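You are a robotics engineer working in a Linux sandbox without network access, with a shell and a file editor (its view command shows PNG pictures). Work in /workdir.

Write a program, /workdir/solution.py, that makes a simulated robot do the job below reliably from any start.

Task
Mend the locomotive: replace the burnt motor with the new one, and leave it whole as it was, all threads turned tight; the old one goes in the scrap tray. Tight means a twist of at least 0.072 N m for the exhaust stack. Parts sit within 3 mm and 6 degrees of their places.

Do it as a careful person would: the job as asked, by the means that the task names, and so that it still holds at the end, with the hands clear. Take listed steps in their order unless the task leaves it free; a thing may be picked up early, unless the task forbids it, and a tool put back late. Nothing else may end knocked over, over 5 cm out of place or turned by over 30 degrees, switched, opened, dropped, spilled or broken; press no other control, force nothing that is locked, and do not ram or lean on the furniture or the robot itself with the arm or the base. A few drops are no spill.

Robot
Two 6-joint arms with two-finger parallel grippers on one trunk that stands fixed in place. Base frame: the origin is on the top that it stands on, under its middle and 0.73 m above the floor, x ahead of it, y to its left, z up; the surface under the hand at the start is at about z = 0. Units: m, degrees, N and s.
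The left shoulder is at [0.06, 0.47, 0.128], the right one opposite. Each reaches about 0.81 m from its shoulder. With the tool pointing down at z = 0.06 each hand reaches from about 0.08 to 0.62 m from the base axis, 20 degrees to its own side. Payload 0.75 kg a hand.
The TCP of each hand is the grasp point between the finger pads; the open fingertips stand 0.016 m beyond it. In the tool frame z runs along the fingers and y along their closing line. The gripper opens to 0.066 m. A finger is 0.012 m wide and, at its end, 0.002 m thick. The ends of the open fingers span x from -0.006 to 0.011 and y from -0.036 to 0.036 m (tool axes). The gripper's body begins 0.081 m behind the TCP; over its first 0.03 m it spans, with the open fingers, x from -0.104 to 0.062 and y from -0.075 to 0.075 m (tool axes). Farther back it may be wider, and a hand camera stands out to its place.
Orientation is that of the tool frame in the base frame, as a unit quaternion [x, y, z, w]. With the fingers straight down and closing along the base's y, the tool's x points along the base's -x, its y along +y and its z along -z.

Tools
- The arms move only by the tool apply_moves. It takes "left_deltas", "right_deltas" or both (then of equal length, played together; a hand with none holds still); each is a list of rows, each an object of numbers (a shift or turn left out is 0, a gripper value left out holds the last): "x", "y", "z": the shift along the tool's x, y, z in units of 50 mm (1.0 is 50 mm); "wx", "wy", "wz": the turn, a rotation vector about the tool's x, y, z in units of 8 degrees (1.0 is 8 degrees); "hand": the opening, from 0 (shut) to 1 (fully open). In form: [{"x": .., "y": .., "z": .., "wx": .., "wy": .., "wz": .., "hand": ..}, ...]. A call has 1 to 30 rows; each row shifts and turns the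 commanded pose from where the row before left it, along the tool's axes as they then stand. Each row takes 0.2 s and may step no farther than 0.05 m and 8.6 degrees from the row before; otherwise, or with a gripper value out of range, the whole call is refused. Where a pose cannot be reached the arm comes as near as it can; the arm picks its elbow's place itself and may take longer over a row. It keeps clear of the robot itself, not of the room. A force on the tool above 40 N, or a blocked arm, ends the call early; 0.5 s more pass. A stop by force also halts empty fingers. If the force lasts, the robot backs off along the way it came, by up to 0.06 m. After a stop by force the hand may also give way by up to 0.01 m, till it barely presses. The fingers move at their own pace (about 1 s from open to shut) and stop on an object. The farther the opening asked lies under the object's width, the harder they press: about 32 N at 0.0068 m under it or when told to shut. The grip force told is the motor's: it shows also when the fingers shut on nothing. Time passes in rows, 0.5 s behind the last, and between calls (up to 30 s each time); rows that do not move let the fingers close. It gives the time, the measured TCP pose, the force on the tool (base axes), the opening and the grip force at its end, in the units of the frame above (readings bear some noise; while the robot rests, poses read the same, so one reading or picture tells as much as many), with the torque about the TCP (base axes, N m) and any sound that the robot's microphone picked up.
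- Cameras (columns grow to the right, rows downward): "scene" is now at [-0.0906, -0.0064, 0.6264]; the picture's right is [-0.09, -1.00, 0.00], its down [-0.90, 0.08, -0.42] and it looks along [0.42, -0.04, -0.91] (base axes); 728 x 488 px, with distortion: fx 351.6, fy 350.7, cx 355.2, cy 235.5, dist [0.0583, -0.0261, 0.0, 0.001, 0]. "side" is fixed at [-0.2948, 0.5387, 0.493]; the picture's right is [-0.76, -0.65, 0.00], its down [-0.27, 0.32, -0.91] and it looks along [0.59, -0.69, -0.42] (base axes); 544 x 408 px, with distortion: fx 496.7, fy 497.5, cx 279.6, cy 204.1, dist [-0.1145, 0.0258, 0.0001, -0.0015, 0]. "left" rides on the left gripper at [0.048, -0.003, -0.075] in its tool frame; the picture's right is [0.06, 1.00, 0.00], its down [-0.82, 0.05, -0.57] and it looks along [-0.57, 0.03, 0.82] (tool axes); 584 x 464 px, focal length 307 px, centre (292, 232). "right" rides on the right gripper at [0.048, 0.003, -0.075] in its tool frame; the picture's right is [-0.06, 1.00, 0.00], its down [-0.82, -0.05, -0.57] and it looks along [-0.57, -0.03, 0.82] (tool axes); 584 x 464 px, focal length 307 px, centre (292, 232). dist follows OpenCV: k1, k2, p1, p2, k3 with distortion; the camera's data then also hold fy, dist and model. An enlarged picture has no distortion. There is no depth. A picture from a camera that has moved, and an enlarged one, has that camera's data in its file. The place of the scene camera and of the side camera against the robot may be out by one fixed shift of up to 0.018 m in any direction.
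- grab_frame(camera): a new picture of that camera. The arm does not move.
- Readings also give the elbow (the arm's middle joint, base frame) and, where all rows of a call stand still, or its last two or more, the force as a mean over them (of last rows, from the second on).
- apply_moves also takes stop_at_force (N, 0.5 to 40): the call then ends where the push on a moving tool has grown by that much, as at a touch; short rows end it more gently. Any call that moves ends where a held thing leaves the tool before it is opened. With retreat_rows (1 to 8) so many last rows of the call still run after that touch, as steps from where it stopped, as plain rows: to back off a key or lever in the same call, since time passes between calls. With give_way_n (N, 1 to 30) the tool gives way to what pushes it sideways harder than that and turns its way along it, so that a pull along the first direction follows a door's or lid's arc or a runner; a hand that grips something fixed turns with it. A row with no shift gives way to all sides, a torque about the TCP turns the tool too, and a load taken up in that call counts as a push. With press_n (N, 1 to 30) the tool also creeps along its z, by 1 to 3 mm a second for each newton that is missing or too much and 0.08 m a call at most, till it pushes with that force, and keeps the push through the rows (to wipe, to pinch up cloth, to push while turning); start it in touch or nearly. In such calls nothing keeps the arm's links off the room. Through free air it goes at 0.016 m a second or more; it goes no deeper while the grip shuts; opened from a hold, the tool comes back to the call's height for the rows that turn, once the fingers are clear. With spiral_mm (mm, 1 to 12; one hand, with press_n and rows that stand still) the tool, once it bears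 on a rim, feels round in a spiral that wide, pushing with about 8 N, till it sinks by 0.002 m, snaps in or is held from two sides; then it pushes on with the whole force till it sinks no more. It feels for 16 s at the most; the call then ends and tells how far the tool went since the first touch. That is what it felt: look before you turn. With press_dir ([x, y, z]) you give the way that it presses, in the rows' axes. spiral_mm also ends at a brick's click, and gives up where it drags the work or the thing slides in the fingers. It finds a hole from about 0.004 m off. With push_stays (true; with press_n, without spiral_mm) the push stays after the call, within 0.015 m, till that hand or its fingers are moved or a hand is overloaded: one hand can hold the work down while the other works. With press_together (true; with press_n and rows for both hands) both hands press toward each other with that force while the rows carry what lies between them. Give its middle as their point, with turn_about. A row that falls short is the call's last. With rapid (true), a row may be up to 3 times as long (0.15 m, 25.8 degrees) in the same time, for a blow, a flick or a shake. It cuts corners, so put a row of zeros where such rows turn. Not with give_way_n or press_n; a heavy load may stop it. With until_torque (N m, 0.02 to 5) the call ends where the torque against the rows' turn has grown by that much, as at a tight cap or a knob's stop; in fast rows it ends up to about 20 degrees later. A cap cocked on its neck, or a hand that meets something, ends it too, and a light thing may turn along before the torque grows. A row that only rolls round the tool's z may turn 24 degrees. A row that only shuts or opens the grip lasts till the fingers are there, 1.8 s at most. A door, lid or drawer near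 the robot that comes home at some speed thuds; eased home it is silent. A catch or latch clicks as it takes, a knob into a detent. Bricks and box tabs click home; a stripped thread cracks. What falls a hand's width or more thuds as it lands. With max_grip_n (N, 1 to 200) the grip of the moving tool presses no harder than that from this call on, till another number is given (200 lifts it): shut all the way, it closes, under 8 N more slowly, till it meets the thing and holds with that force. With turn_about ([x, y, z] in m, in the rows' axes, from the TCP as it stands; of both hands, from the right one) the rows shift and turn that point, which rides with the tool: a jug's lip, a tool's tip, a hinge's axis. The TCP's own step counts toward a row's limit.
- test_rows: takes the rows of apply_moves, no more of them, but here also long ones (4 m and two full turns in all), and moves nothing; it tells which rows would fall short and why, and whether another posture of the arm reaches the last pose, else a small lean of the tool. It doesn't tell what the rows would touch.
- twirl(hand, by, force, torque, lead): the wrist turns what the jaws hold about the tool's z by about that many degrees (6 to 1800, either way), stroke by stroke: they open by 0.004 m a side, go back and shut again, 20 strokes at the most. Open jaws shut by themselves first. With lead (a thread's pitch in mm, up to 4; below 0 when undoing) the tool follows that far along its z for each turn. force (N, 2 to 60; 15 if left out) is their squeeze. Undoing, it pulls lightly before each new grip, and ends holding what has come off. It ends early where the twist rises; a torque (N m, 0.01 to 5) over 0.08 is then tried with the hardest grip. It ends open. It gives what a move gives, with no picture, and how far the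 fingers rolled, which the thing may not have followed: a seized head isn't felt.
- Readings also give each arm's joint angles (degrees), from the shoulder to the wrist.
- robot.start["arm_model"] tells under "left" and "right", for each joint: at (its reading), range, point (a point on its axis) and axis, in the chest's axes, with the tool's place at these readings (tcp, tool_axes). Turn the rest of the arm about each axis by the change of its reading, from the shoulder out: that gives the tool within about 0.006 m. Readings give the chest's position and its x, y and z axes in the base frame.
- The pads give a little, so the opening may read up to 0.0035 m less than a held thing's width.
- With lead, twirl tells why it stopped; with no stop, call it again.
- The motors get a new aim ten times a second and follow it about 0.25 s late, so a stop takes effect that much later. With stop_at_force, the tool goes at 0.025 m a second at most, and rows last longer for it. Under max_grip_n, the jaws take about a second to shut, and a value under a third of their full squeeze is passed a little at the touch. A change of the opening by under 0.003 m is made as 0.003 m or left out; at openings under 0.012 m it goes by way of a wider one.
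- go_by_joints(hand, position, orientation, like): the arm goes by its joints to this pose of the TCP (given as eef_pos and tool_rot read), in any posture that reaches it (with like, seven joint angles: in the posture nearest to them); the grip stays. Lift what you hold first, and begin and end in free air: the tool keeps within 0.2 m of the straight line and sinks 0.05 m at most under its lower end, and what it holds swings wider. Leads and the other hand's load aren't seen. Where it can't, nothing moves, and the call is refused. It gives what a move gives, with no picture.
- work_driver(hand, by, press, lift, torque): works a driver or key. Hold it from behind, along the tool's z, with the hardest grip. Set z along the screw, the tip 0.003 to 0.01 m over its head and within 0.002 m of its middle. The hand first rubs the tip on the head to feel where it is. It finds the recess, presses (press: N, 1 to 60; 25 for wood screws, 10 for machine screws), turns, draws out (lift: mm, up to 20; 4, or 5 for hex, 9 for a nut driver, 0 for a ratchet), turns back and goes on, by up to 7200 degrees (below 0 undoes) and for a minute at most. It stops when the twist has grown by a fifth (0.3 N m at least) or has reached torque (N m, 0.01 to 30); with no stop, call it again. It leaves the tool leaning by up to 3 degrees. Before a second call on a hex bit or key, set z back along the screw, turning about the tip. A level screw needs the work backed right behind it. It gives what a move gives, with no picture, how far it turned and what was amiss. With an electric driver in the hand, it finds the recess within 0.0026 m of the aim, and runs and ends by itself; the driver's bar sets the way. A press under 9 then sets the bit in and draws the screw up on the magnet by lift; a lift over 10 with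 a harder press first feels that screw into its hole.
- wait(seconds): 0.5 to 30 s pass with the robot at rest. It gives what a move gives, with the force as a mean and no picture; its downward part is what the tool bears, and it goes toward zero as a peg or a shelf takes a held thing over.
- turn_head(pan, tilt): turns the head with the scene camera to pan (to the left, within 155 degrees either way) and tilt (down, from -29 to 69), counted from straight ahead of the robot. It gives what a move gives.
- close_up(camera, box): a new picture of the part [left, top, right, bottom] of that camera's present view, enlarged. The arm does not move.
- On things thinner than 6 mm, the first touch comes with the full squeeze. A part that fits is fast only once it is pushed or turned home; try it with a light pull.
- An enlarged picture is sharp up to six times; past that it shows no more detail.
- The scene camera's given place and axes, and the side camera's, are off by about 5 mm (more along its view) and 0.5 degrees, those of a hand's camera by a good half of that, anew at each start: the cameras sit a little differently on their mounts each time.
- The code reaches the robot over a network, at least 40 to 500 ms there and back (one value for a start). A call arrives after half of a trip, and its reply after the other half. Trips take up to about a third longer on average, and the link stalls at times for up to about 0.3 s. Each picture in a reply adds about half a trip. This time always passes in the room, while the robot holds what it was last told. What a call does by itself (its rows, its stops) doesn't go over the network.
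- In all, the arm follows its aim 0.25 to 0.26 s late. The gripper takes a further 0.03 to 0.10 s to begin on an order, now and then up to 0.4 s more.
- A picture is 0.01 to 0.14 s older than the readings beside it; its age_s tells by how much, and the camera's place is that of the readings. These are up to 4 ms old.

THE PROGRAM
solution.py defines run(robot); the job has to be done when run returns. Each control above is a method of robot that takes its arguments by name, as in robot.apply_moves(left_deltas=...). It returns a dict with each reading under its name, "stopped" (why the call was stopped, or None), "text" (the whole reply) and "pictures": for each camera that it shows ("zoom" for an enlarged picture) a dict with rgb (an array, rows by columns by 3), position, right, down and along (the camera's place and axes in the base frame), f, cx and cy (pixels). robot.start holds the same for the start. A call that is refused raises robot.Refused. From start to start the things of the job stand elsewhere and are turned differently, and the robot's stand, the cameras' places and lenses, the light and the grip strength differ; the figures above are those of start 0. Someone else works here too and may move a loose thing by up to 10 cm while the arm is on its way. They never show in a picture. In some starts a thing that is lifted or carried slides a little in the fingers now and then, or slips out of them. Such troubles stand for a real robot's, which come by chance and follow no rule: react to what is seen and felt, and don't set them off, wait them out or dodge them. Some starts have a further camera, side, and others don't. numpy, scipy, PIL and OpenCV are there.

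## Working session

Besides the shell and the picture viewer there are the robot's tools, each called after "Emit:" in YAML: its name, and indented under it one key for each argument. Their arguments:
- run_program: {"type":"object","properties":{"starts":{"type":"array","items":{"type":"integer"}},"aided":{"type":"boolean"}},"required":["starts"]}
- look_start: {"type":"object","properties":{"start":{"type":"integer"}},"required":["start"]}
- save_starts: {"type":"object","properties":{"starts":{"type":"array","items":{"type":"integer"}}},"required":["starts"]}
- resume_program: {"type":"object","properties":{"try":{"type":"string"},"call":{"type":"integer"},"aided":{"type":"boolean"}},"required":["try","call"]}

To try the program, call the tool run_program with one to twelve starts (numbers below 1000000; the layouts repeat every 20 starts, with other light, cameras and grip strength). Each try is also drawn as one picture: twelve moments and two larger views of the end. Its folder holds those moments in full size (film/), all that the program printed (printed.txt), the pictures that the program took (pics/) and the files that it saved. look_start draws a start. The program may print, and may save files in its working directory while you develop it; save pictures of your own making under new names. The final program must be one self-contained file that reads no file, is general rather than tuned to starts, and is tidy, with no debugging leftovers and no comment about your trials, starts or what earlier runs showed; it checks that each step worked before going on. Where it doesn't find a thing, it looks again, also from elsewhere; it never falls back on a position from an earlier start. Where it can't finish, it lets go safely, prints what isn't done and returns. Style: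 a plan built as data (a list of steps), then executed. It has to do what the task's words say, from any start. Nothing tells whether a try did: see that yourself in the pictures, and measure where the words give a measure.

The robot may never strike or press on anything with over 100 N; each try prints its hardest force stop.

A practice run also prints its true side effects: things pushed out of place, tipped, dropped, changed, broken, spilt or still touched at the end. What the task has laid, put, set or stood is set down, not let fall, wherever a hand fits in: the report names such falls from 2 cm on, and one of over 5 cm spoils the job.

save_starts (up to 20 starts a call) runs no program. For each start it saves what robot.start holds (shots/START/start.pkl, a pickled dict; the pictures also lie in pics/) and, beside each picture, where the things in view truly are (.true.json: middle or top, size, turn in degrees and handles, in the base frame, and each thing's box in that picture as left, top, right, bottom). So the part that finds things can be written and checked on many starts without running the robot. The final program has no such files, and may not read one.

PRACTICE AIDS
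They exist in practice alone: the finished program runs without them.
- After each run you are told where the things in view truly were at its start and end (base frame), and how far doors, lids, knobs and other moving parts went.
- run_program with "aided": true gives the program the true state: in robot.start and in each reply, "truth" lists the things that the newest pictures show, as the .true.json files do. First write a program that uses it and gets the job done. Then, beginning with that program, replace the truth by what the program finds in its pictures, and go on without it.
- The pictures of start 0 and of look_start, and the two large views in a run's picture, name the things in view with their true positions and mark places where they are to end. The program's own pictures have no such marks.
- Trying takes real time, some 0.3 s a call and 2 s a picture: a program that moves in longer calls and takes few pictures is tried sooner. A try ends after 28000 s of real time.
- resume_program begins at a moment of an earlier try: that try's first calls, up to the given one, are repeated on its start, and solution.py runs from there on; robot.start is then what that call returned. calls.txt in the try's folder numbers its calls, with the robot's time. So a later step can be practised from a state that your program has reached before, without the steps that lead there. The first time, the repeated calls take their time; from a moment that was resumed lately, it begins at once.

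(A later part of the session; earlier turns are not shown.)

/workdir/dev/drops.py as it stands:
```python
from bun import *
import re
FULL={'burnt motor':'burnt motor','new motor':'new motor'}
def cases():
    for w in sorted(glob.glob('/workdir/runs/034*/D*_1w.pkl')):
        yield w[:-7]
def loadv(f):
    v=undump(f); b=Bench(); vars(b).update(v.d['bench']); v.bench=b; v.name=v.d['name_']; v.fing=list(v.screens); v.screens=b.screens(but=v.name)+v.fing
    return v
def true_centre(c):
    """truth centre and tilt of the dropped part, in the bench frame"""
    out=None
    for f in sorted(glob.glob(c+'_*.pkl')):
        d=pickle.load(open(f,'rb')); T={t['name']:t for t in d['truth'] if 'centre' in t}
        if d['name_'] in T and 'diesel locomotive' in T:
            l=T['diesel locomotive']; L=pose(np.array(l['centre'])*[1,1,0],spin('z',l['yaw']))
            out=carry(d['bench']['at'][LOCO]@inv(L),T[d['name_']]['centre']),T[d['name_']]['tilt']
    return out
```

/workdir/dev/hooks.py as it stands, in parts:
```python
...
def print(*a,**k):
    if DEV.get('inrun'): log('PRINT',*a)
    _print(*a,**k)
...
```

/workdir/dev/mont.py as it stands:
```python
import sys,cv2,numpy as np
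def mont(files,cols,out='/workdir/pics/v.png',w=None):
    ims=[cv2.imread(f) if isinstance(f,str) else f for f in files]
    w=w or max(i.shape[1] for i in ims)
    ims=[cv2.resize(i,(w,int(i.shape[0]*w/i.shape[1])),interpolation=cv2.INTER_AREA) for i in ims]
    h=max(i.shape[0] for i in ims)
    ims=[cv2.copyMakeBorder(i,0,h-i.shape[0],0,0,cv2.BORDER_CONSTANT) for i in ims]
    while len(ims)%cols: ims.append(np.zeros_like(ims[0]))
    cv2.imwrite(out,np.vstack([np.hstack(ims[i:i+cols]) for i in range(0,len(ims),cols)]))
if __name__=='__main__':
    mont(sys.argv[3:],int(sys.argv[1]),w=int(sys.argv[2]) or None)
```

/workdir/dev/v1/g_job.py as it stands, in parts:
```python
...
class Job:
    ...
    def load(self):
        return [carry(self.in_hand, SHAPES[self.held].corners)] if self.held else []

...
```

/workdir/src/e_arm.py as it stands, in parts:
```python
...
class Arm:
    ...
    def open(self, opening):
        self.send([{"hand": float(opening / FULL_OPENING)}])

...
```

```bash
cd /workdir; cat src/g_job.py | sed -n 400,745p
```

```text
            if arm is self.arm:
                break
        else:
            raise Trouble(f"the {name} has moved out of the {self.arm.side} hand's reach")
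        if name not in self.bench.fitted:
            self.bench.put(name, lie)
            if not grip:
                self.nudge(name)
        if not grip:
            raise Trouble(f"neither hand can get at the {name}")
        if name in self.bench.astray:
            self.missed.append(lie @ grip.pose)
        self.reach_for(name, grip)
        self.grasp(name, grip.width)
        self.missed, aside = [], self.bench.from_under(name)
        self.hold(name, grip)
        if aside.any():
            arm.go(shifted(arm.tool, *aside + 2 * MM * Z), pace=0.003, learn=False)
        if name not in (CLIP, STACK) or gap(self.bench.seat(name), arm.tool @ self.in_hand)[0] > 0.01:
            arm.go(shifted(arm.tool, z=0.011), pace=0.003, learn=False)
        elif not self.comes_off():
            raise Trouble(f"the {name} does not come off")
        self.lift()

    def fetch(self, name, arm=None):
        """Gets a part well into a hand (that arm's, if one is named); if need be, puts it down and takes it anew."""
        for _ in range(6):
            self.pick(name, arm or self.arm)
            if arm in (None, self.arm) and self.well_held():
                return
            self.park(arm or self.arm)
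        raise Trouble(f"the {name} does not come to sit well in the hand")

    def release(self):
        arm, name, self.held = self.arm, self.held, None
        arm.relax()
        self.bench.put(name, arm.tool @ self.in_hand)
        arm.open(opening_for(self.width))
        out = way_out(arm.tool, carry(self.bench.at[name], SHAPES[name].corners))
        arm.go(arm.stretched(shifted(arm.tool, *out)), pace=0.008)

    def set_down(self, place):
        T, corners = self.arm.stretched(shifted(place @ inv(self.in_hand), z=0.009)), [SHAPES[self.held].corners]
        self.travel(shifted(T, z=lowest(place, corners) + 0.009 - lowest(T @ self.in_hand, corners)))
        self.check_hold()
        self.arm.lower(0.03)
        self.release()

    def free_spot(self, corners, hands):
        """A clear place near at hand for a part with these corners, and for each (arm, tool pose) at it."""
        obstacles, here, boxes, spots = self.bench.obstacles(), self.arm.tool, hand_boxes(opening_for(self.width)), []
        (_, giving), (taker, taking) = hands
        for x, y in product(np.arange(0.02, 0.55, 0.015), np.arange(-0.44, 0.45, 0.015)):
            spans = [arm.span(pose([x, y, 0])) for arm, _ in hands]
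            if REACH[0] < min(spans) and max(spans) < REACH[1]:
                cost = abs(norm([x, y] - here[:2, 3]) - 0.04) + 3 * max(0, max(spans) - 0.48)
                spots += [(cost + 0.0005 * abs(wrap(yaw + heading(giving) - heading(here))), x, y, yaw)
                          for yaw in range(0, 360, 30)]

        def rooms(T):
            yield clearance(obstacles, T, [corners]) - 0.008
            for arm, tool in hands:
                yield clearance(obstacles, T @ tool, boxes)
                yield arm.elbow_room(obstacles, T)
                yield clearance(obstacles, shifted(T @ tool, z=0.14), boxes)
            yield REACH[1] + 0.008 - taker.span(T)
            yield float(all(arm.gets_to(T @ tool) for arm, tool in hands))
            yield float(taker.gets_to(taker.drawn_in(T @ taking, taker.span(T @ taking) - 0.012)))

        best, most = None, 0.008
        for _, x, y, yaw in sorted(spots):
            T = pose([x, y, 0], spin("z", yaw))
            if all(room > most for room in rooms(T)):
                best, most = T, min(rooms(T))
                if most > 0.027:
                    break
        if best is None:
            raise Trouble(f"there is no room to put the {self.held} down")
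        return best

    def park(self, taker):
        """Puts the held part on the table, as near to upright as the grip allows, where that arm can take it again."""
        name, grip = self.held, Grip(inv(self.in_hand), self.width)
        _, lie, rest = best_rest(name, grip)
        _, twin, again = (ways_to_take(name, rest) or [(0, lie, grip)])[0]
        hands = [(self.arm, lie @ grip.pose), (taker, twin @ again.pose)]
        spot = self.free_spot(carry(rest, SHAPES[name].corners), hands)
        self.set_down(spot @ lie)
        if lean(lie) > 3:
            self.bench.put(name, spot @ rest)
            self.bench.lose(name)

    def offer(self):
        """Lowers the held part by sight till it rests in its seat."""
        arm, name = self.arm, self.held
        entry = PARTS[name].entry

        def at_height(height):
            return self.bench.seat(name) @ pose([0, 0, height]) @ inv(self.in_hand)

        def hover():
            return arm.true_tool(arm.nodded(arm.joints_at(at_height(entry - 1 * MM), arm.q), -4.5 * MM))

        def look():
            view = arm.view()
            self.check_hold(view)
            if not self.well_held():
                raise Trouble(f"the {name} has slid in the fingers")
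            return self.sight(LOCO, FINE, view=view)

        if name == BONNET:
            self.find(LOCO)
            self.travel(at_height(0.085) @ pose([0.003, 0, 0]))
            arm.settle(at_height(0.085) @ pose([0.003, 0, 0]), 1.5 * MM)
            arm.go(at_height(0.047) @ pose([0.003, 0, 0]), pace=0.006)
            look()
            arm.settle(at_height(0.036), 1 * MM, 0.04)
        else:
            self.travel(at_height(0.03))
            if not look():
                raise Trouble("the locomotive is not where it was")
        for slack in (0, 0.4 * MM, 0.8 * MM):
            arm.go(hover(), pace=0.005)
            look()
            arm.settle(hover(), 0.5 * MM, self.in_hand[2, 3])
            arm.lower(entry + 0.012)
            self.check_hold(arm.view())
            if self.over_seat() < PARTS[name].proud + slack:
                return
        raise Trouble(f"the {name} does not go into its seat")

    def confirm(self, name, slack=0.0):
        """Sees whether the part sits in its seat, or at most that much higher; tells how high."""
        self.bench.put(name, shifted(self.bench.seat(name), z=slack / 2))
        self.bench.lose(name)
        self.travel(self.vantage(LOCO), opening=FULL_OPENING)
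        view = self.arm.view(carry(self.bench.at[LOCO], SHAPES[LOCO].corners))
        if not self.sight(LOCO, FINE, view=view):
            raise Trouble("the locomotive is not where it was")
        if not self.sight(name, SEATED, UNSEATED, view=view):
            raise Trouble(f"the {name} does not show at its place")
        rise = np.clip(self.bench.at[name][2, 3] - self.bench.seat(name)[2, 3], 0, slack)
        distance, angle = gap(shifted(self.bench.seat(name), z=rise), self.bench.at[name])
        if distance > 2.5 * MM or angle > 4:
            raise Trouble(f"the {name} does not sit right")
        self.bench.fit(name)
        return rise

    def regrip(self, name, roll, rise):
        """Opens round a part that is so far up its thread, rolls the wrist to that angle and shuts again."""
        arm, seat, grip = self.arm, self.bench.seat(name), PARTS[name].grip
        arm.open(opening_for(grip.width))
        arm.roll(roll)
        arm.settle(seat @ pose([0, 0, rise], spin("z", heading(arm.tool) - heading(seat))) @ grip.pose, 1.2 * MM)
        self.grasp(name, grip.width)

    def make_ready(self, name):
        """Fits again what belongs under a part, if that has had to come out."""
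        for below in BUILD[:BUILD.index(name)]:
            if below not in self.bench.fitted:
                self.fit(below)

    # The steps

    def bring_near(self, name):
        worker = self.worker()
        arm, _, grip = self.choose(name, worker)
        if arm is not worker or not grip:
            self.pick(name, worker)
            self.park(worker)

    def unscrew(self, name):
        if name not in self.bench.fitted:
            return
        grip = PARTS[name].grip
        self.use(self.worker())
        self.find(LOCO)
        self.reach_for(name, grip)
        for stroke in range(12):
            self.regrip(name, SWING, min(stroke / 6, 1) * THREAD_LENGTH)
            self.arm.roll(-SWING)
            if stroke >= 6:
                self.bench.put(name, self.arm.tool @ inv(grip.pose))
                self.hold(name, grip)
                if self.comes_off():
                    break
        else:
            raise Trouble(f"the {name} does not come off")
        self.lift()
        self.park(self.arm)

    def lay_aside(self, name):
        if name in self.bench.fitted:
            self.pick(name, self.worker())
            self.park(self.arm)

    def scrap(self, name):
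        def berth():
            return level(self.bench.at[TRAY]) @ pose([0.007, 0, 0.004])

        over = berth() @ PARTS[name].grip.pose
        self.use(next((arm for arm in self.arms if arm.gets_to(over)), self.nearer_arm(over)))
        self.find(TRAY)
        self.fetch(name, self.arm)
        self.travel(self.arm.stretched(shifted(berth() @ inv(self.in_hand), z=0.045)))
        if not self.sight(TRAY, FINE, MOVED):
            self.find(TRAY)
        self.set_down(berth())
        self.find(name)
        middle = SHAPES[name].middle
        if (abs(carry(inv(berth()) @ self.bench.at[name], middle) - middle) > [0.03, 0.025, 0.008]).any():
            raise Trouble(f"the {name} does not lie in the tray")
        self.bench.astray.discard(name)

    def fit(self, name):
        self.make_ready(name)
        self.fetch(name, self.worker())
        self.link.snapped = False
        self.offer()
        home = name != CLIP or self.arm.press(34)
        self.release()
        if not home:
            self.bench.lose(name)
            raise Trouble(f"the {name} does not snap home")
        self.confirm(name)

    def screw_on(self, name):
        if name not in self.bench.fitted:
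            self.make_ready(name)
            self.fetch(name, self.worker())
            self.offer()
            self.release()
        arm, grip, idle = self.arm, PARTS[name].grip, [0.03]
        rise = self.confirm(name, THREAD_LENGTH)
        self.reach_for(name, Grip(shifted(grip.pose, z=rise), grip.width))
        for stroke in range(12):
            self.regrip(name, -SWING, max(rise - stroke * STROKE_LEAD, 0))
            if not arm.roll(SWING - 25, step=11, until_torque=0.05):
                idle.append(arm["torque"][2])
            elif arm.wring(np.median(idle) + 0.1):
                break
        else:
            raise Trouble(f"the {name} does not come tight")
        arm.open(opening_for(grip.width))
        self.confirm(name)

    def stand_clear(self):
        for arm in self.arms[::-1]:
            self.arm = arm
            self.withdraw()

    # When something goes wrong

    def empty_hand(self):
        """Notes a part that has slipped out, puts down one that is still held, and opens the fingers."""
        arm, name = self.arm, self.held
        arm.call("wait", seconds=1)
        if name and not self.gripping():
            arm.shut(PARTS[name].squeeze)
            self.bench.astray.add(name)
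            self.width = arm.width
            if arm.width < 2 * MM:
                T = arm.tool @ self.in_hand
                place = carry(T, SHAPES[name].middle)
                foot = self.bench.surface(place, place * [1, 1, 0], name)
                self.bench.put(name, shifted(SHAPES[name].laid(-Z, T[:3, :3]), *foot))
                self.held = None
        if self.held:
            self.park(arm)
        else:
            arm.relax()
            arm.open(min(FULL_OPENING, arm.width + 0.014))

    def find_locomotive(self):
        """Sees whether the locomotive has moved; a lost part may lie on it and hide too much of it to tell."""
        places = dict(self.bench.at)
        try:
            self.find(LOCO)
        except Trouble:
            if not self.bench.astray:
                raise
            self.bench.at = places

    def recover(self):
        """Empties the hand, stands each part that has gone astray on the table again, and checks the locomotive."""
        self.empty_hand()
        if self.arm is self.arms[0] and self.arm.calibrated:
            self.find_locomotive()
        for name in sorted(self.bench.astray):
            self.fetch(name)
            self.park(self.arm)
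        if NEW_MOTOR in self.bench.fitted and STACK not in self.bench.fitted:
            self.use(self.worker())
            self.confirm(self.bench.fitted[-1])

    def give_up(self):
        """Puts down what is held and takes the hands away, as far as that can be done."""
        for action in (self.empty_hand, self.stand_clear):
            try:
                action()
            except Trouble as trouble:
                print(f"While stopping, {trouble}.")


PLAN = [
    ("find the things", Job.survey),
    ("put the new motor within reach", Job.bring_near, NEW_MOTOR),
    ("unscrew the exhaust stack", Job.unscrew, STACK),
    ("lift off the bonnet", Job.lay_aside, BONNET),
    ("lift out the battery pack", Job.lay_aside, BATTERY),
    ("pull off the motor clip", Job.lay_aside, CLIP),
    ("put the burnt motor in the scrap tray", Job.scrap, OLD_MOTOR),
    ("fit the new motor", Job.fit, NEW_MOTOR),
    ("press the motor clip home", Job.fit, CLIP),
    ("fit the battery pack", Job.fit, BATTERY),
    ("fit the bonnet", Job.fit, BONNET),
    ("screw the exhaust stack on tight", Job.screw_on, STACK),
    ("take the hands away", Job.stand_clear),
]
TRIES = 8


def attempt(job, title, step, *things):
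    for tried in range(TRIES):
        try:
            if tried:
                job.recover()
            step(job, *things)
            return True
        except Trouble as trouble:
            print(f"Trying to {title}: {trouble}.")
    return False


def run(robot):
    job = Job(robot)
    for done, entry in enumerate(PLAN):
        if not attempt(job, *entry):
            job.give_up()
            print("Not done: " + "; ".join(title for title, *_ in PLAN[done:]) + ".")
            return
    print("The locomotive is mended.")
```

```bash
cd /workdir; cat src/f_bench.py src/d_things.py
```

```text
# ---------------------------------------------------------------------------------- bench

class Bench:
    """Where the things were last seen, which parts may since have gone astray, and the room between them."""

    def __init__(self):
        self.at = {}
        self.fitted = (OLD_MOTOR, CLIP, BATTERY, BONNET, STACK)
        self.astray, self.paper = set(), np.zeros((0, 3))

    def shape(self, name):
        return locomotive(self.fitted) if name == LOCO else SHAPES[name]

    def seat(self, name):
        return self.at[LOCO] @ PARTS[name].seat

    def owner(self, name):
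        return LOCO if name in self.fitted else name

    def where(self, name):
        return self.seat(name) if name in self.fitted else self.at[name]

    def take(self, name):
        self.fitted = tuple(other for other in self.fitted if other != name)
        self.at.pop(name, None)

    def put(self, name, T):
        self.take(name)
        self.at[name] = T

    def lose(self, name):
        self.put(name, self.where(name))
        self.astray.add(name)

    def fit(self, name):
        self.take(name)
        self.astray.discard(name)
        self.fitted += (name,)

    def bears(self, name, T):
        """Whether a pose is over a thing's footprint."""
        return (abs((inv(self.at[name]) @ T)[:2, 3]) < self.shape(name).corners.max(0)[:2]).all()

    def move(self, name, T):
        """Notes a thing's new place; parts that lie on it go along."""
        if name in self.at and name not in PARTS:
            shift = T @ inv(self.at[name])
            riding = [part for part, place in self.at.items() if part in PARTS and self.bears(name, place)]
            self.at.update({part: shift @ self.at[part] for part in riding})
        self.at[name] = T

    def shift(self, by):
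        self.at = {name: shifted(T, *by) for name, T in self.at.items()}
        self.paper = self.paper + by

    def screens(self, but=None, margin=1.5 * MM):
        return [(self.shape(name), T, margin) for name, T in self.at.items() if name != but]

    def lookalikes(self, colour, but):
        """As screens, those solids of the things that could be taken for that colour."""
        alike = MISTAKEN_FOR.get(colour, (colour,))
        found = [([solid for solid in shape.solids if solid[0] in alike], T) for shape, T, _ in self.screens(but)]
        return [(Shape(solids), T, 3 * MM) for solids, T in found if solids]

    def hidden(self, eye, points, but):
        behind = [shape.hides(carry(inv(T), eye), carry(inv(T), points)) for shape, T, _ in self.screens(but)]
        return np.any(behind, axis=0)

    def surface(self, eye, place, but):
        """Where the line from the eye to a place on the table first meets a thing, or else the table."""
        ray = place + np.outer(np.linspace(1, 0, 200), eye - place)
        return ray[max(0, np.sum(~self.hidden(eye, ray, but)) - 1)]

    def from_under(self, name):
        """The shortest level shift that takes a part out from under the locomotive."""
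        points = carry(inv(self.at[LOCO]) @ self.where(name), SHAPES[name].skin(4 * MM))
        points, half = points[points[:, 2] < 0.03], SHAPES[LOCO].corners.max(0) + 3 * MM
        ways = [way * max(0, abs(way) @ half - (points @ way).min(initial=1)) for way in (X, -X, Y, -Y)]
        return self.at[LOCO][:3, :3] @ min(ways, key=norm)

    def things(self, grain, but=None):
        return np.vstack([carry(T, shape.skin(grain)) for shape, T, _ in self.screens(but)] + [np.zeros((1, 3))])

    def tall(self):
        """Points on the robot's pole and on the leaflet, which leans back from its foot."""
        return np.vstack([POLE] + [self.paper + [0.36 * z, 0, z] for z in np.arange(0, 0.3, 0.03)])

    def obstacles(self, grain=0.012, but=None):
        return np.vstack([self.things(grain, but), self.tall()])


def on_table(place):
    """Whether a place is on the table before the robot, and off the foot of its pole."""
    return 0 < place[0] < 0.65 and abs(place[1]) < 0.55 and norm(place) > 0.09


def facing_as(before, T):
    """The pose, turned end for end if that brings it nearer to the one before."""
    return T @ HALF_TURN if T[:3, 0] @ before[:3, 0] < 0 else T


def lowest(T, solids):
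    return min(carry(T, corners)[:, 2].min() for corners in solids)


def clearance(obstacles, T, boxes):
    """How near the obstacles come to the boxes, which are given in the frame T."""
    points = carry(inv(T), obstacles)
    return min(norm(np.maximum(np.maximum(b.min(0) - points, points - b.max(0)), 0), axis=1).min() for b in boxes)


# --------------------------------------------------------------------------------- things

LOCO, TRAY, REST = "locomotive", "scrap tray", "motor rest"
STACK, BONNET, BATTERY, CLIP = "exhaust stack", "engine bonnet", "battery pack", "motor clip"
OLD_MOTOR, NEW_MOTOR = "burnt motor", "new motor"


def fingers(width):
    """What the fingers hide from the hand's camera, in the tool's frame."""
    blade = np.array([[10.3, 0, 16.2], [0, 0, 16.2], [10.3, 2, 16.2], [0, 2, 16.2], [16.2, 16, -15], [-12, 16, -15],
                      [-23.5, 6, -48], [-23.5, 30, -48], [16, 6, -20]])
    carriage = np.array([[16.2, 8, -15], [16.2, 17, -15], [27, 4, -50], [27, 45, -50], [0, 4, -70], [0, 45, -70],
                         [-20, 6, -45], [29, 4, -62], [29, 45, -62]])
    apart = [0, width / 2 / MM, 0]
    return Shape(coloured(None, both_sides(blade + apart, carriage + apart)))


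def finger_edges(width):
    line = np.array([[15.75, 15.95, -15], [10.05, 1.72, 16], [10.05, -0.13, 16], [0.05, -0.13, 16], [-20.55, 5.6, -40]])
    return Shape([], both_sides(line + [0, width / 2 / MM, 0]))


def chassis():
    roof = [(40 * u, 111 - 7 * u * u) for u in np.linspace(-1, 1, 9)] + [(40, 102), (-40, 102)]
    pillars = both_sides(box(-92, -87, 32, 37, 76.5, 102), box(-45, -40, 32, 37, 76.5, 102))
    cab, inside = [box(-92, -40, -37, 37, 38, 76.5)] + pillars, box(-91, -41, -36, 36, 76, 76.7)
    guides = both_ends(bevelled(10.5, 14.5, 18, 22.5, 38, 46.1, 1.5))
    cradle = (both_sides(bevelled(-22, 22, 14.5, 18, 38, 46.1, 1.2), *guides)
              + both_ends(bevelled(20, 23.3, -15.6, 15.6, 38, 44.4, 1.2)))
    blocks = both_sides(*both_ends(bevelled(48, 58.5, 15, 24.5, 38, 45, 2.5)))
    post = [lathe(68, (5, 38), (5, 80)), lathe(68, (2.9, 80), (2.9, 95.5), (1.9, 98))]
    return Shape(coloured("grey", [box(-95, 95, -38, 38, 33.5, 38)] + post)
                 + coloured("yellow", cab) + coloured(None, [inside])
                 + coloured("pale", [prism(-95, -39, roof), box(48, 55, -9, 9, 38, 54)])
                 + coloured("red", both_ends(box(95, 99, -38, 38, 12, 38)))
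                 + coloured("black", both_ends(box(99, 108, -9, 9, 20, 31)))
                 + coloured("dark", cradle, [22, 0, 0]) + coloured("dark", blocks, [26, 0, 0]))


def motor(can, cap):
    flank = np.linspace(-1, 1, 7) * np.arcsin(11 / 14)
    body = [(side * 14 * np.cos(a), 11 + 14 * np.sin(a)) for side in (1, -1) for a in flank]
    worm = [(4.6 * np.cos(a), 11 + 4.6 * np.sin(a)) for a in np.arange(16) * np.pi / 8]
    return Shape([(can, prism(-20, 14, body)), (cap, prism(14, 20, body))]
                 + coloured("brass", [prism(-40, -23.6, worm)] + both_sides(box(20, 25.4, 3.5, 6.5, 10, 12))))


def clip():
    sides = both_sides(bevelled(-27.8, 27.8, 16.5, 20.1, 26, 30.5, 1.2), box(-10, 10, 18.5, 22.4, 0, 23))
    ends = both_ends(bevelled(26.5, 30.1, -20.1, 20.1, 26, 30.5, 1.2))
    return Shape(coloured("pale", [box(-30.1, 30.1, -22.5, 22.5, 23, 26)] + sides + ends))


def bonnet():
    hole = lathe(42, (4.3, 54.1))
    rim = np.array([[59, 25, -0.1], [59, -25, -0.1], [-59, -25, -0.1], [-59, 25, -0.1]])
    grille = np.array([[62.1, 20, 7], [62.1, -20, 7], [62.1, -20, 47], [62.1, 20, 47]])
    louvres = [np.array([[x - 10, 28.5, z], [x + 10, 28.5, z]]) for x in (-36, 0, 36) for z in (25.7, 41.9)]
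    return Shape([("yellow", box(-62, 62, -28, 28, 0, 54))],
                 [np.vstack([ring, ring[:1]]) for ring in (hole, rim, grille)] + both_sides(*louvres))


SHAPES = {
    LOCO: chassis(),
    TRAY: Shape(coloured("red", [box(-62.5, 62.5, -47.2, 47.2, 0, 4)] + both_sides(box(-65, 65, 47.2, 49.7, 0, 26))
                         + both_ends(box(62.5, 65, -49.7, 49.7, 0, 26)))),
    REST: Shape(coloured("blue", [box(-55, 55, -35, 35, 0, 6)] + both_sides(box(-30, 30, 17, 23, 6, 10)))),
    STACK: Shape(coloured("black", [lathe(0, (9.7, 0), (9.7, 19), (5, 22.3)), lathe(0, (5, 22.3), (5, 36))])),
    BONNET: bonnet(),
    BATTERY: Shape([("green", np.vstack([box(-26, 26, -16, 16, 2, 14), box(-24, 24, -14, 14, 0, 16)]))],
                   both_sides(*[np.array([[-24, y, 16.1], [24, y, 16.1]]) for y in (5.0, 5.6)])),
    CLIP: clip(),
    OLD_MOTOR: motor("black", "black"),
    NEW_MOTOR: motor("pale", "blue"),
}


Grip = namedtuple("Grip", "pose width")
Part = namedtuple("Part", "seat grip squeeze entry proud leeway")


def locomotive_part(seat, grip, width, squeeze, entry, proud, leeway=(6, 5, 6, 6)):
    """Where a part sits in the locomotive, how it is held, how far over its seat it meets its guides,
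    how far over it it may stand once it is in them, and how far it may be out of place in the fingers."""
    return Part(pose(np.array(seat) * MM), Grip(pose(np.array(grip) * MM, pointing_down(180)), width * MM),
                squeeze, entry * MM, proud * MM, spread(*leeway))


PARTS = {
    STACK: locomotive_part(seat=(68, 0, 92), grip=(0, 0, 21), width=19.4, squeeze=30, entry=6, proud=4.4,
                           leeway=(1.8, 5, 2.5, 90)),
    BONNET: locomotive_part(seat=(26, 0, 38), grip=(-2, 0, 44), width=56, squeeze=22, entry=9, proud=3.5),
    BATTERY: locomotive_part(seat=(22, 0, 64), grip=(-3, 0, 22), width=32, squeeze=20, entry=4.5, proud=2.2),
    CLIP: locomotive_part(seat=(22, 0, 38), grip=(-3, 0, 32), width=45, squeeze=32, entry=8, proud=3.5),
    OLD_MOTOR: locomotive_part(seat=(22, 0, 38), grip=(-3, 0, 26.2), width=28, squeeze=22, entry=6.4, proud=4.1),
    NEW_MOTOR: locomotive_part(seat=(22, 0, 38), grip=(-3, 0, 25.5), width=28, squeeze=22, entry=6.4, proud=4.1),
}
BUILD = (NEW_MOTOR, CLIP, BATTERY, BONNET, STACK)
ALIKE_AT_BOTH_ENDS = (TRAY, REST, BATTERY, CLIP)
THREAD_LENGTH = 5 * MM

# How a part is dealt with once it has fallen. spot: its most telling colour and the radius of that.
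# rests: the sides that it can lie on, the best first, each group with how far off it may be let go.
# pinches: the line that the fingers close along, the width there, how doubtful that hold is, and
# points between the pads. twins: the turns that leave the part as it was.
Loose = namedtuple("Loose", "spot rests pinches twins", defaults=[[np.eye(3)]])
X, Y, Z = np.eye(3)


def lattice(xs, ys, zs):
    return list(product(xs, ys, zs))


def loose_motor(spot):
    can = lattice((-13, 0, 13), [0], [11])
    rim = lattice([0], (-12.5, 12.5), [11]) + lattice([0], (-8, 0, 8), (1.8, 20.2))
    pinches = [(spin("x", roll) @ Y, 28, 0, can) for roll in (0, 20, -20, 40, -40)]
    pinches += [(Z, 22, 0, can), (X, 40, 1.5, rim)]
    rolled = [spin("x", roll) @ -Z for roll in (53, -53, 127, -127)]
    return Loose(spot, [(24, -Z, Z), (8, *rolled), (8, Y, -Y)], pinches, [np.eye(3), spin("x", 180)])


LOOSE = {
    STACK: Loose(("sooty", 9 * MM), [(12, -Z), (44, X, -X)],
                 [(Y, 19.4, 0, [(0, 0, 6), (0, 0, 13)]), (Y, 10, 1, [(0, 0, 31)]), (Z, 36, 1, [(0, 0, 18)])],
                 [spin("z", turn) for turn in range(0, 360, 15)]),
    BONNET: Loose(("yellow", 28 * MM), [(20, -Z), (8, X, -X), (20, Y, -Y), (20, Z)],
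                  [(Y, 56, 0, lattice((-52, -26, 0, 26, 52), [0], (12, 42))),
                   (Z, 54, 0.3, lattice((-52, -26, 0, 26, 52), (-20, 20), [27]))]),
    BATTERY: Loose(("green", 14 * MM), [(40, -Z), (8, X, -X, Y, -Y), (40, Z)],
                   [(Y, 32, 0, lattice((-19, 0, 19), [0], (6, 10))), (X, 52, 0, lattice([0], (-10, 0, 10), (6, 10))),
                    (Z, 16, 0, lattice((-18, 0, 18), (-8, 8), [8]))]),
    CLIP: Loose(("white", 16 * MM), [(12, -Z), (36, spin("y", 49) @ -Z, spin("y", -49) @ -Z), (8, Y, -Y), (40, Z)],
                [(Y, 45, 0, [(0, 0, 9), (0, 0, 18)]), (Y, 45, 1.5, lattice((-22, 22), [0], [24.5])),
                 (X, 60, 0.8, lattice([0], (-15, 0, 15), [25])), (X, 20, 0.6, lattice([0], (-20.4, 20.4), [8]))]),
    OLD_MOTOR: loose_motor(("sooty", 13 * MM)),
    NEW_MOTOR: loose_motor(("blue", 5 * MM)),
}


@cache
def locomotive(fitted):
    """The locomotive with those of its parts that can show."""
    showing = [name for name in fitted if name in (BONNET, STACK) or BONNET not in fitted]
    return joined([(SHAPES[LOCO], np.eye(4))] + [(SHAPES[name], PARTS[name].seat) for name in showing])


POLE = lathe(0, (50, 15), *[(30, z) for z in range(40, 450, 40)], sides=16) * MM


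# ---------------------------------------------------------------------------------- grips

FULL_OPENING = 0.066
FINGERTIPS, PADS = pose([0, 0, 0.016]), pose([0.005, 0, 0.012])
HALF_TURN = pose(turn=spin("z", 180))
MOST_TILT, MOST_SLANT = 62, 36


def opening_for(width):
    return min(width + 12 * MM, FULL_OPENING)


def hand_boxes(opening):
    """The room that the fingers, their rail and the cameras' boom take, in the tool's frame."""
    half = opening / 2 / MM
    return [box(-12, 17, -half - 16, half + 16, -15, 16) * MM, box(-24, 30, -half - 32, half + 32, -48, -15) * MM,
            box(-40, 40, -77, 77, -250, -60) * MM, box(-104, 62, -28, 28, -250, -75) * MM]


@cache
def hand(opening):
    return Shape(fingers(opening).solids + coloured(None, [corners / MM for corners in hand_boxes(opening)[2:]]))


def tightness(room):
    """What it costs to work with so little room; light things and the soft arm give a little."""
    return np.inf if room < -4 * MM else 0.7 * max(0, 3 - room / MM) + 5 * max(0, -room / MM)


def strain(T, width, floor=0.0):
    """What it costs to have the hand lean as it does at T, so near the floor."""
    tilt = 180 - lean(T)
    if tilt > MOST_TILT or abs(T[2, 1]) > np.sin(np.radians(MOST_SLANT)):
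        return np.inf
    return (tilt / 64) ** 2 + tightness((hand(opening_for(width)).corners @ T[2, :3]).min() + T[2, 3] - floor)


def way_out(T, corners):
    """The shift, along the fingers' faces and as steeply up as they allow, that takes them clear of a part."""
    way = unit(Z - T[:3, 1] * T[2, 1])
    return way * max(0.033, ((corners - (T @ FINGERTIPS)[:3, 3]) @ way).max() + 2 * MM)


def best_rest(name, grip):
    """How the hand best lays down a part held so: the cost, its pose as it is let go, and as it comes to rest."""
    shape, rests, hanging = SHAPES[name], LOOSE[name].rests, grip.pose[:3, 2]
    ways = [(3 * len(rests), hanging, hanging)]
    for rank, (slack, *sides) in enumerate(rests):
        for side in [side for side in sides if side @ hanging > np.cos(np.radians(MOST_TILT + slack))]:
            axis = unit(np.cross(side, hanging))
            for short in range(0, slack + 1, 4):
                down = Rotation.from_rotvec(axis * np.radians(short)).apply(side)
                ways.append((3 * rank + short / slack + strain(shape.laid(down) @ grip.pose, grip.width), down, side))
    cost, down, side = min(ways, key=first)
    return cost, shape.laid(down), shape.laid(side, shape.laid(down)[:3, :3])


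@cache
def grips(name):
    """(cost, grip) of the ways to hold a part: the usual one, and pinches by how near to upright they can bring it."""
    shape, usual = SHAPES[name], PARTS[name].grip
    found = [(-4, usual), (-3, Grip(HALF_TURN @ usual.pose, usual.width))]
    for line, width, doubt, points in LOOSE[name].pinches:
        for point, sign, angle in product(np.array(points) * MM, (1, -1), range(0, 360, 8)):
            grip = Grip(pose(point, swing(Y, sign * line).as_matrix() @ spin("y", angle)) @ inv(PADS), width * MM)
            if hand(grip.width + 3 * MM).distance(carry(inv(grip.pose), shape.skin(3 * MM))) > 0.4 * MM:
                found.append((best_rest(name, grip)[0] + doubt + 6 * norm(point - shape.middle), grip))
    return found


def ways_to_take(name, T):
    """(cost, pose of the part, grip) for the grips that suit a part as it lies at T, the best first."""
    shape, ways = SHAPES[name], []
    low = lowest(T, [shape.corners])
    for twin in LOOSE[name].twins:
        lie, change = T @ shape.turned(twin), 0.01 * norm(twin - np.eye(3))
        ways += [(cost + change + strain(lie @ grip.pose, grip.width, low * (low < 0.012)), lie, grip)
                 for cost, grip in grips(name)]
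    return sorted((way for way in ways if way[0] < np.inf), key=first)
```

```bash
cd /workdir; cat dev/lib.py dev/fake.py; ls shots | wc -l; ls runs/047_start80; cat runs/047_start80/calls.txt | head -12; head -c 3000 runs/047_start80/trace.txt
```

```text
import os,glob
os.environ['OMP_NUM_THREADS']='1'; os.environ['OPENBLAS_NUM_THREADS']='1'
for f in sorted(glob.glob('/workdir/src/*.py'))+['/workdir/dev/hooks.py']: exec(compile(open(f).read(),f,'exec'))
DEV['quiet']=True
from mont import mont
from drops import *
def fakejob(start):
    class R:
        class Refused(Exception): pass
    r=R(); r.start=pickle.load(open(f'/workdir/shots/{start}/start.pkl','rb'))
    return Job(r)
20
S0.pkl
calls.txt
film
film.png
log.txt
pics
printed.txt
solution.py
trace.txt
1 5.4 s apply_moves
2 7.4 s wait
3 8.8 s apply_moves
4 10.0 s apply_moves
5 12.5 s wait
6 13.7 s apply_moves
7 14.9 s apply_moves
8 17.2 s wait
9 18.4 s apply_moves
10 19.7 s apply_moves
11 22.2 s wait
12 23.4 s apply_moves
1 apply 20 l 5.4 [470.4 188.8 298.6] F [-6.7, 5.0, -5.9] T [0.15, 0.16, 0.03] w 0.0661 0.2 q [ 33.7  46.1   1.    2.2 127.1  23.1] aim [ 17.8 -23.9 107.5  -0.   96.4  -0. ]  
2 wait 0 l 7.4 [470.5 188.8 298.4] F [-5.4, 3.8, -5.0] T [0.16, 0.15, 0.01] w 0.0661 0.0 q [ 33.7  46.1   1.1   2.3 127.1  23.1] aim [ 33.7  45.9   1.5   2.2 126.9  23.1]  
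3 apply 1 l 8.8 [470.5 188.8 298.3] F [-4.1, 3.2, -4.6] T [0.15, 0.13, 0.06] w 0.0661 0.0 q [ 33.7  46.1   1.1   2.3 127.1  23.1] aim [ 33.7  46.    1.3   2.2 127.   23.1]  
4 apply 1 l 10.0 [470.6 188.8 298.2] F [-5.0, 2.9, -3.9] T [0.11, 0.14, 0.02] w 0.0661 0.1 q [ 33.7  46.1   1.2   2.3 127.1  23.1] aim [ 33.7  46.    1.3   2.2 127.   23.1]  
5 wait 0 l 12.5 [470.7 188.8 297.8] F [-4.5, 2.8, -3.1] T [0.14, 0.1, 0.08] w 0.0661 0.0 q [ 33.7  46.1   1.2   2.3 127.   23.1] aim [ 33.7  46.    1.3   2.2 127.   23.1]  
6 apply 1 l 13.7 [470.8 188.8 297.8] F [-2.5, 1.2, -2.9] T [0.14, 0.04, 0.02] w 0.0661 0.1 q [ 33.7  46.1   1.2   2.3 127.   23.1] aim [ 33.7  46.    1.5   2.3 126.9  23.1]  
7 apply 1 l 14.9 [470.8 188.8 297.7] F [-2.4, 1.7, -2.8] T [0.14, 0.1, 0.02] w 0.0661 0.0 q [ 33.7  46.1   1.3   2.3 127.   23.1] aim [ 33.7  46.    1.5   2.3 126.9  23.1]  
8 wait 0 l 17.2 [470.8 188.8 297.7] F [-2.1, 1.0, -2.2] T [0.09, 0.06, 0.03] w 0.0661 0.1 q [ 33.7  46.1   1.3   2.3 127.   23.1] aim [ 33.7  46.    1.5   2.3 126.9  23.1]  
9 apply 1 l 18.4 [470.8 188.8 297.7] F [-2.0, 1.4, -2.5] T [0.04, 0.05, 0.0] w 0.0661 0.0 q [ 33.7  46.1   1.3   2.3 127.   23.1] aim [ 33.7  46.    1.5   2.3 126.9  23.1]  
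10 apply 1 l 19.7 [470.9 188.8 297.7] F [-2.2, 0.5, -1.9] T [0.05, 0.06, 0.04] w 0.0661 0.1 q [ 33.7  46.1   1.3   2.3 127.   23.1] aim [ 33.7  46.    1.5   2.3 126.9  23.1]  
11 wait 0 l 22.2 [470.9 188.8 297.7] F [-1.3, 0.3, -1.4] T [0.08, 0.05, 0.06] w 0.0661 0.0 q [ 33.6  46.1   1.3   2.3 127.   23.1] aim [ 33.7  46.    1.5   2.3 126.9  23.1]  
12 apply 1 l 23.4 [470.9 188.8 297.7] F [-1.4, 0.5, -0.9] T [0.06, 0.03, 0.01] w 0.0661 0.1 q [ 33.6  46.    1.3   2.3 127.   23.1] aim [ 33.6  45.9   1.6   2.3 126.8  23.1]  
13 apply 1 l 24.6 [470.9 188.8 297.7] F [-0.9, 0.7, -0.3] T [0.06, 0.06, 0.06] w 0.0661 0.0 q [ 33.6  46.    1.4   2.3 127.   23.1] aim [ 33.6  45.9   1.6   2.3 126.8  23.1]  
14 wait 0 l 27.1 [470.9 188.8 297.7] F [-1.5, -0.1, -0.8] T [0.02, 0.03, 0.02] w 0.0661 0.1 q [ 33.6  46.    1.4   2.3 127.   23.1] aim [ 33.6  45.9   1.6   2.3 126.8  23.1]  
15 apply 1 l 28.4 [470.9 188.8 297.8] F [-1.0, -0.3, -1.1] T [0.1, 0.02, 0.05] w 0.0661 0.2 q [ 33.6  46.    1.4   2.3 127.   23.1] aim [ 33.6  45.9   1.6   2.3 126.8  23.1]  
16 apply 1 l 29.7 [470.9 188.8 297.8] F [-0.8, 1.7, -1.4] T [0.07, 0.04, 0.0] w 0.0661 0.1 q [ 33.6  46.    1.4   2.3 126.9  23.1] aim [ 33.6  45.9   1.6   2.3 126.8  23.1]  
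17 wait 0 l 32.0 [470.9 188.8 297.8] F [-0.7, -0.6, -1.3] T [0.08, 0.02, 0.03] w 0.0661 0.1 q [ 33.6  46.    1.4   2.3 126.9  23.1] aim [ 33.6  45.9   1.6   2.3 126.8  23.1]  
18 apply 1 l 33.3 [470.9 18
```

```bash
cd /workdir; cat > /tmp/st.py <<'E'
import pickle,glob,numpy as np
rows=[]
for f in glob.glob('shots/*/start.pkl'):
    s=pickle.load(open(f,'rb')); k=int(f.split('/')[1])
    rows.append((k,s['left_joint angles'],s['left_eef_pos'],s['right_joint angles'],s['right_eef_pos'],s['left_tool_rot']))
for r in sorted(rows): print(r[0],np.round(r[1]).astype(int).tolist(),np.round(np.array(r[2])*1000).astype(int).tolist(),'|',np.round(r[3]).astype(int).tolist(),np.round(np.array(r[4])*1000).astype(int).tolist())
E
python /tmp/st.py
```

```text
0 [63, 34, 0, 36, 0, 110, 62] [289, 28, 243] | [20, -9, 0, 80, 0, 109, 19] [338, -370, 330]
1 [0, -4, 0, 99, 0, 85, 0] [396, 470, 204] | [12, -14, 0, 79, 0, 115, 12] [314, -418, 357]
2 [0, -3, 0, 81, 0, 102, 0] [397, 470, 292] | [17, -12, 0, 90, 0, 103, 17] [335, -385, 297]
3 [56, 46, 0, 14, 0, 121, 56] [351, 45, 241] | [49, -2, 0, 76, 0, 106, 49] [280, -216, 312]
4 [0, -4, 0, 99, 0, 85, 0] [396, 470, 205] | [36, -10, 0, 75, 0, 116, 36] [284, -308, 361]
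5 [0, -20, 0, 94, 0, 106, 0] [300, 470, 313] | [0, -8, 0, 82, 0, 106, 0] [364, -472, 316]
6 [63, 36, 0, 34, 0, 111, 63] [289, 24, 242] | [37, -7, 0, 90, 0, 98, 37] [311, -279, 274]
7 [0, -3, 0, 85, 0, 99, 0] [396, 470, 274] | [25, -22, 0, 102, 0, 100, 25] [277, -369, 279]
8 [62, 32, 0, 41, 0, 108, 62] [288, 35, 243] | [26, 4, 0, 82, 0, 95, 26] [398, -306, 244]
9 [0, -3, 0, 81, 0, 102, 0] [397, 471, 290] | [6, -3, 0, 81, 0, 103, 6] [394, -436, 294]
10 [63, 38, 0, 29, 0, 114, 63] [290, 19, 242] | [37, -7, 0, 95, 0, 93, 37] [315, -276, 246]
11 [63, 37, 0, 32, 0, 112, 63] [289, 22, 243] | [31, -5, 0, 93, 0, 93, 31] [343, -301, 246]
12 [0, -3, 0, 83, 0, 100, 0] [397, 470, 282] | [36, -11, 0, 91, 0, 100, 36] [296, -296, 287]
13 [63, 38, 0, 29, 0, 114, 63] [290, 19, 243] | [22, -10, 0, 98, 0, 93, 22] [340, -356, 245]
14 [54, 33, 0, 38, 0, 110, 54] [348, 67, 243] | [50, 3, 0, 76, 0, 101, 50] [298, -190, 279]
15 [56, 47, 0, 12, 0, 122, 55] [352, 45, 242] | [24, -2, 0, 89, 0, 94, 24] [379, -330, 245]
16 [55, 44, 0, 17, 0, 119, 55] [352, 47, 245] | [49, -3, 0, 79, 0, 105, 49] [277, -221, 306]
17 [63, 38, 0, 29, 0, 114, 63] [290, 18, 244] | [16, -7, 0, 81, 0, 106, 16] [356, -383, 316]
18 [0, -19, 0, 91, 0, 109, 0] [300, 470, 326] | [36, -13, 0, 82, 0, 112, 36] [276, -315, 344]
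19 [55, 40, 0, 27, 0, 115, 55] [351, 53, 242] | [16, 2, 0, 84, 0, 94, 16] [416, -370, 245]
```

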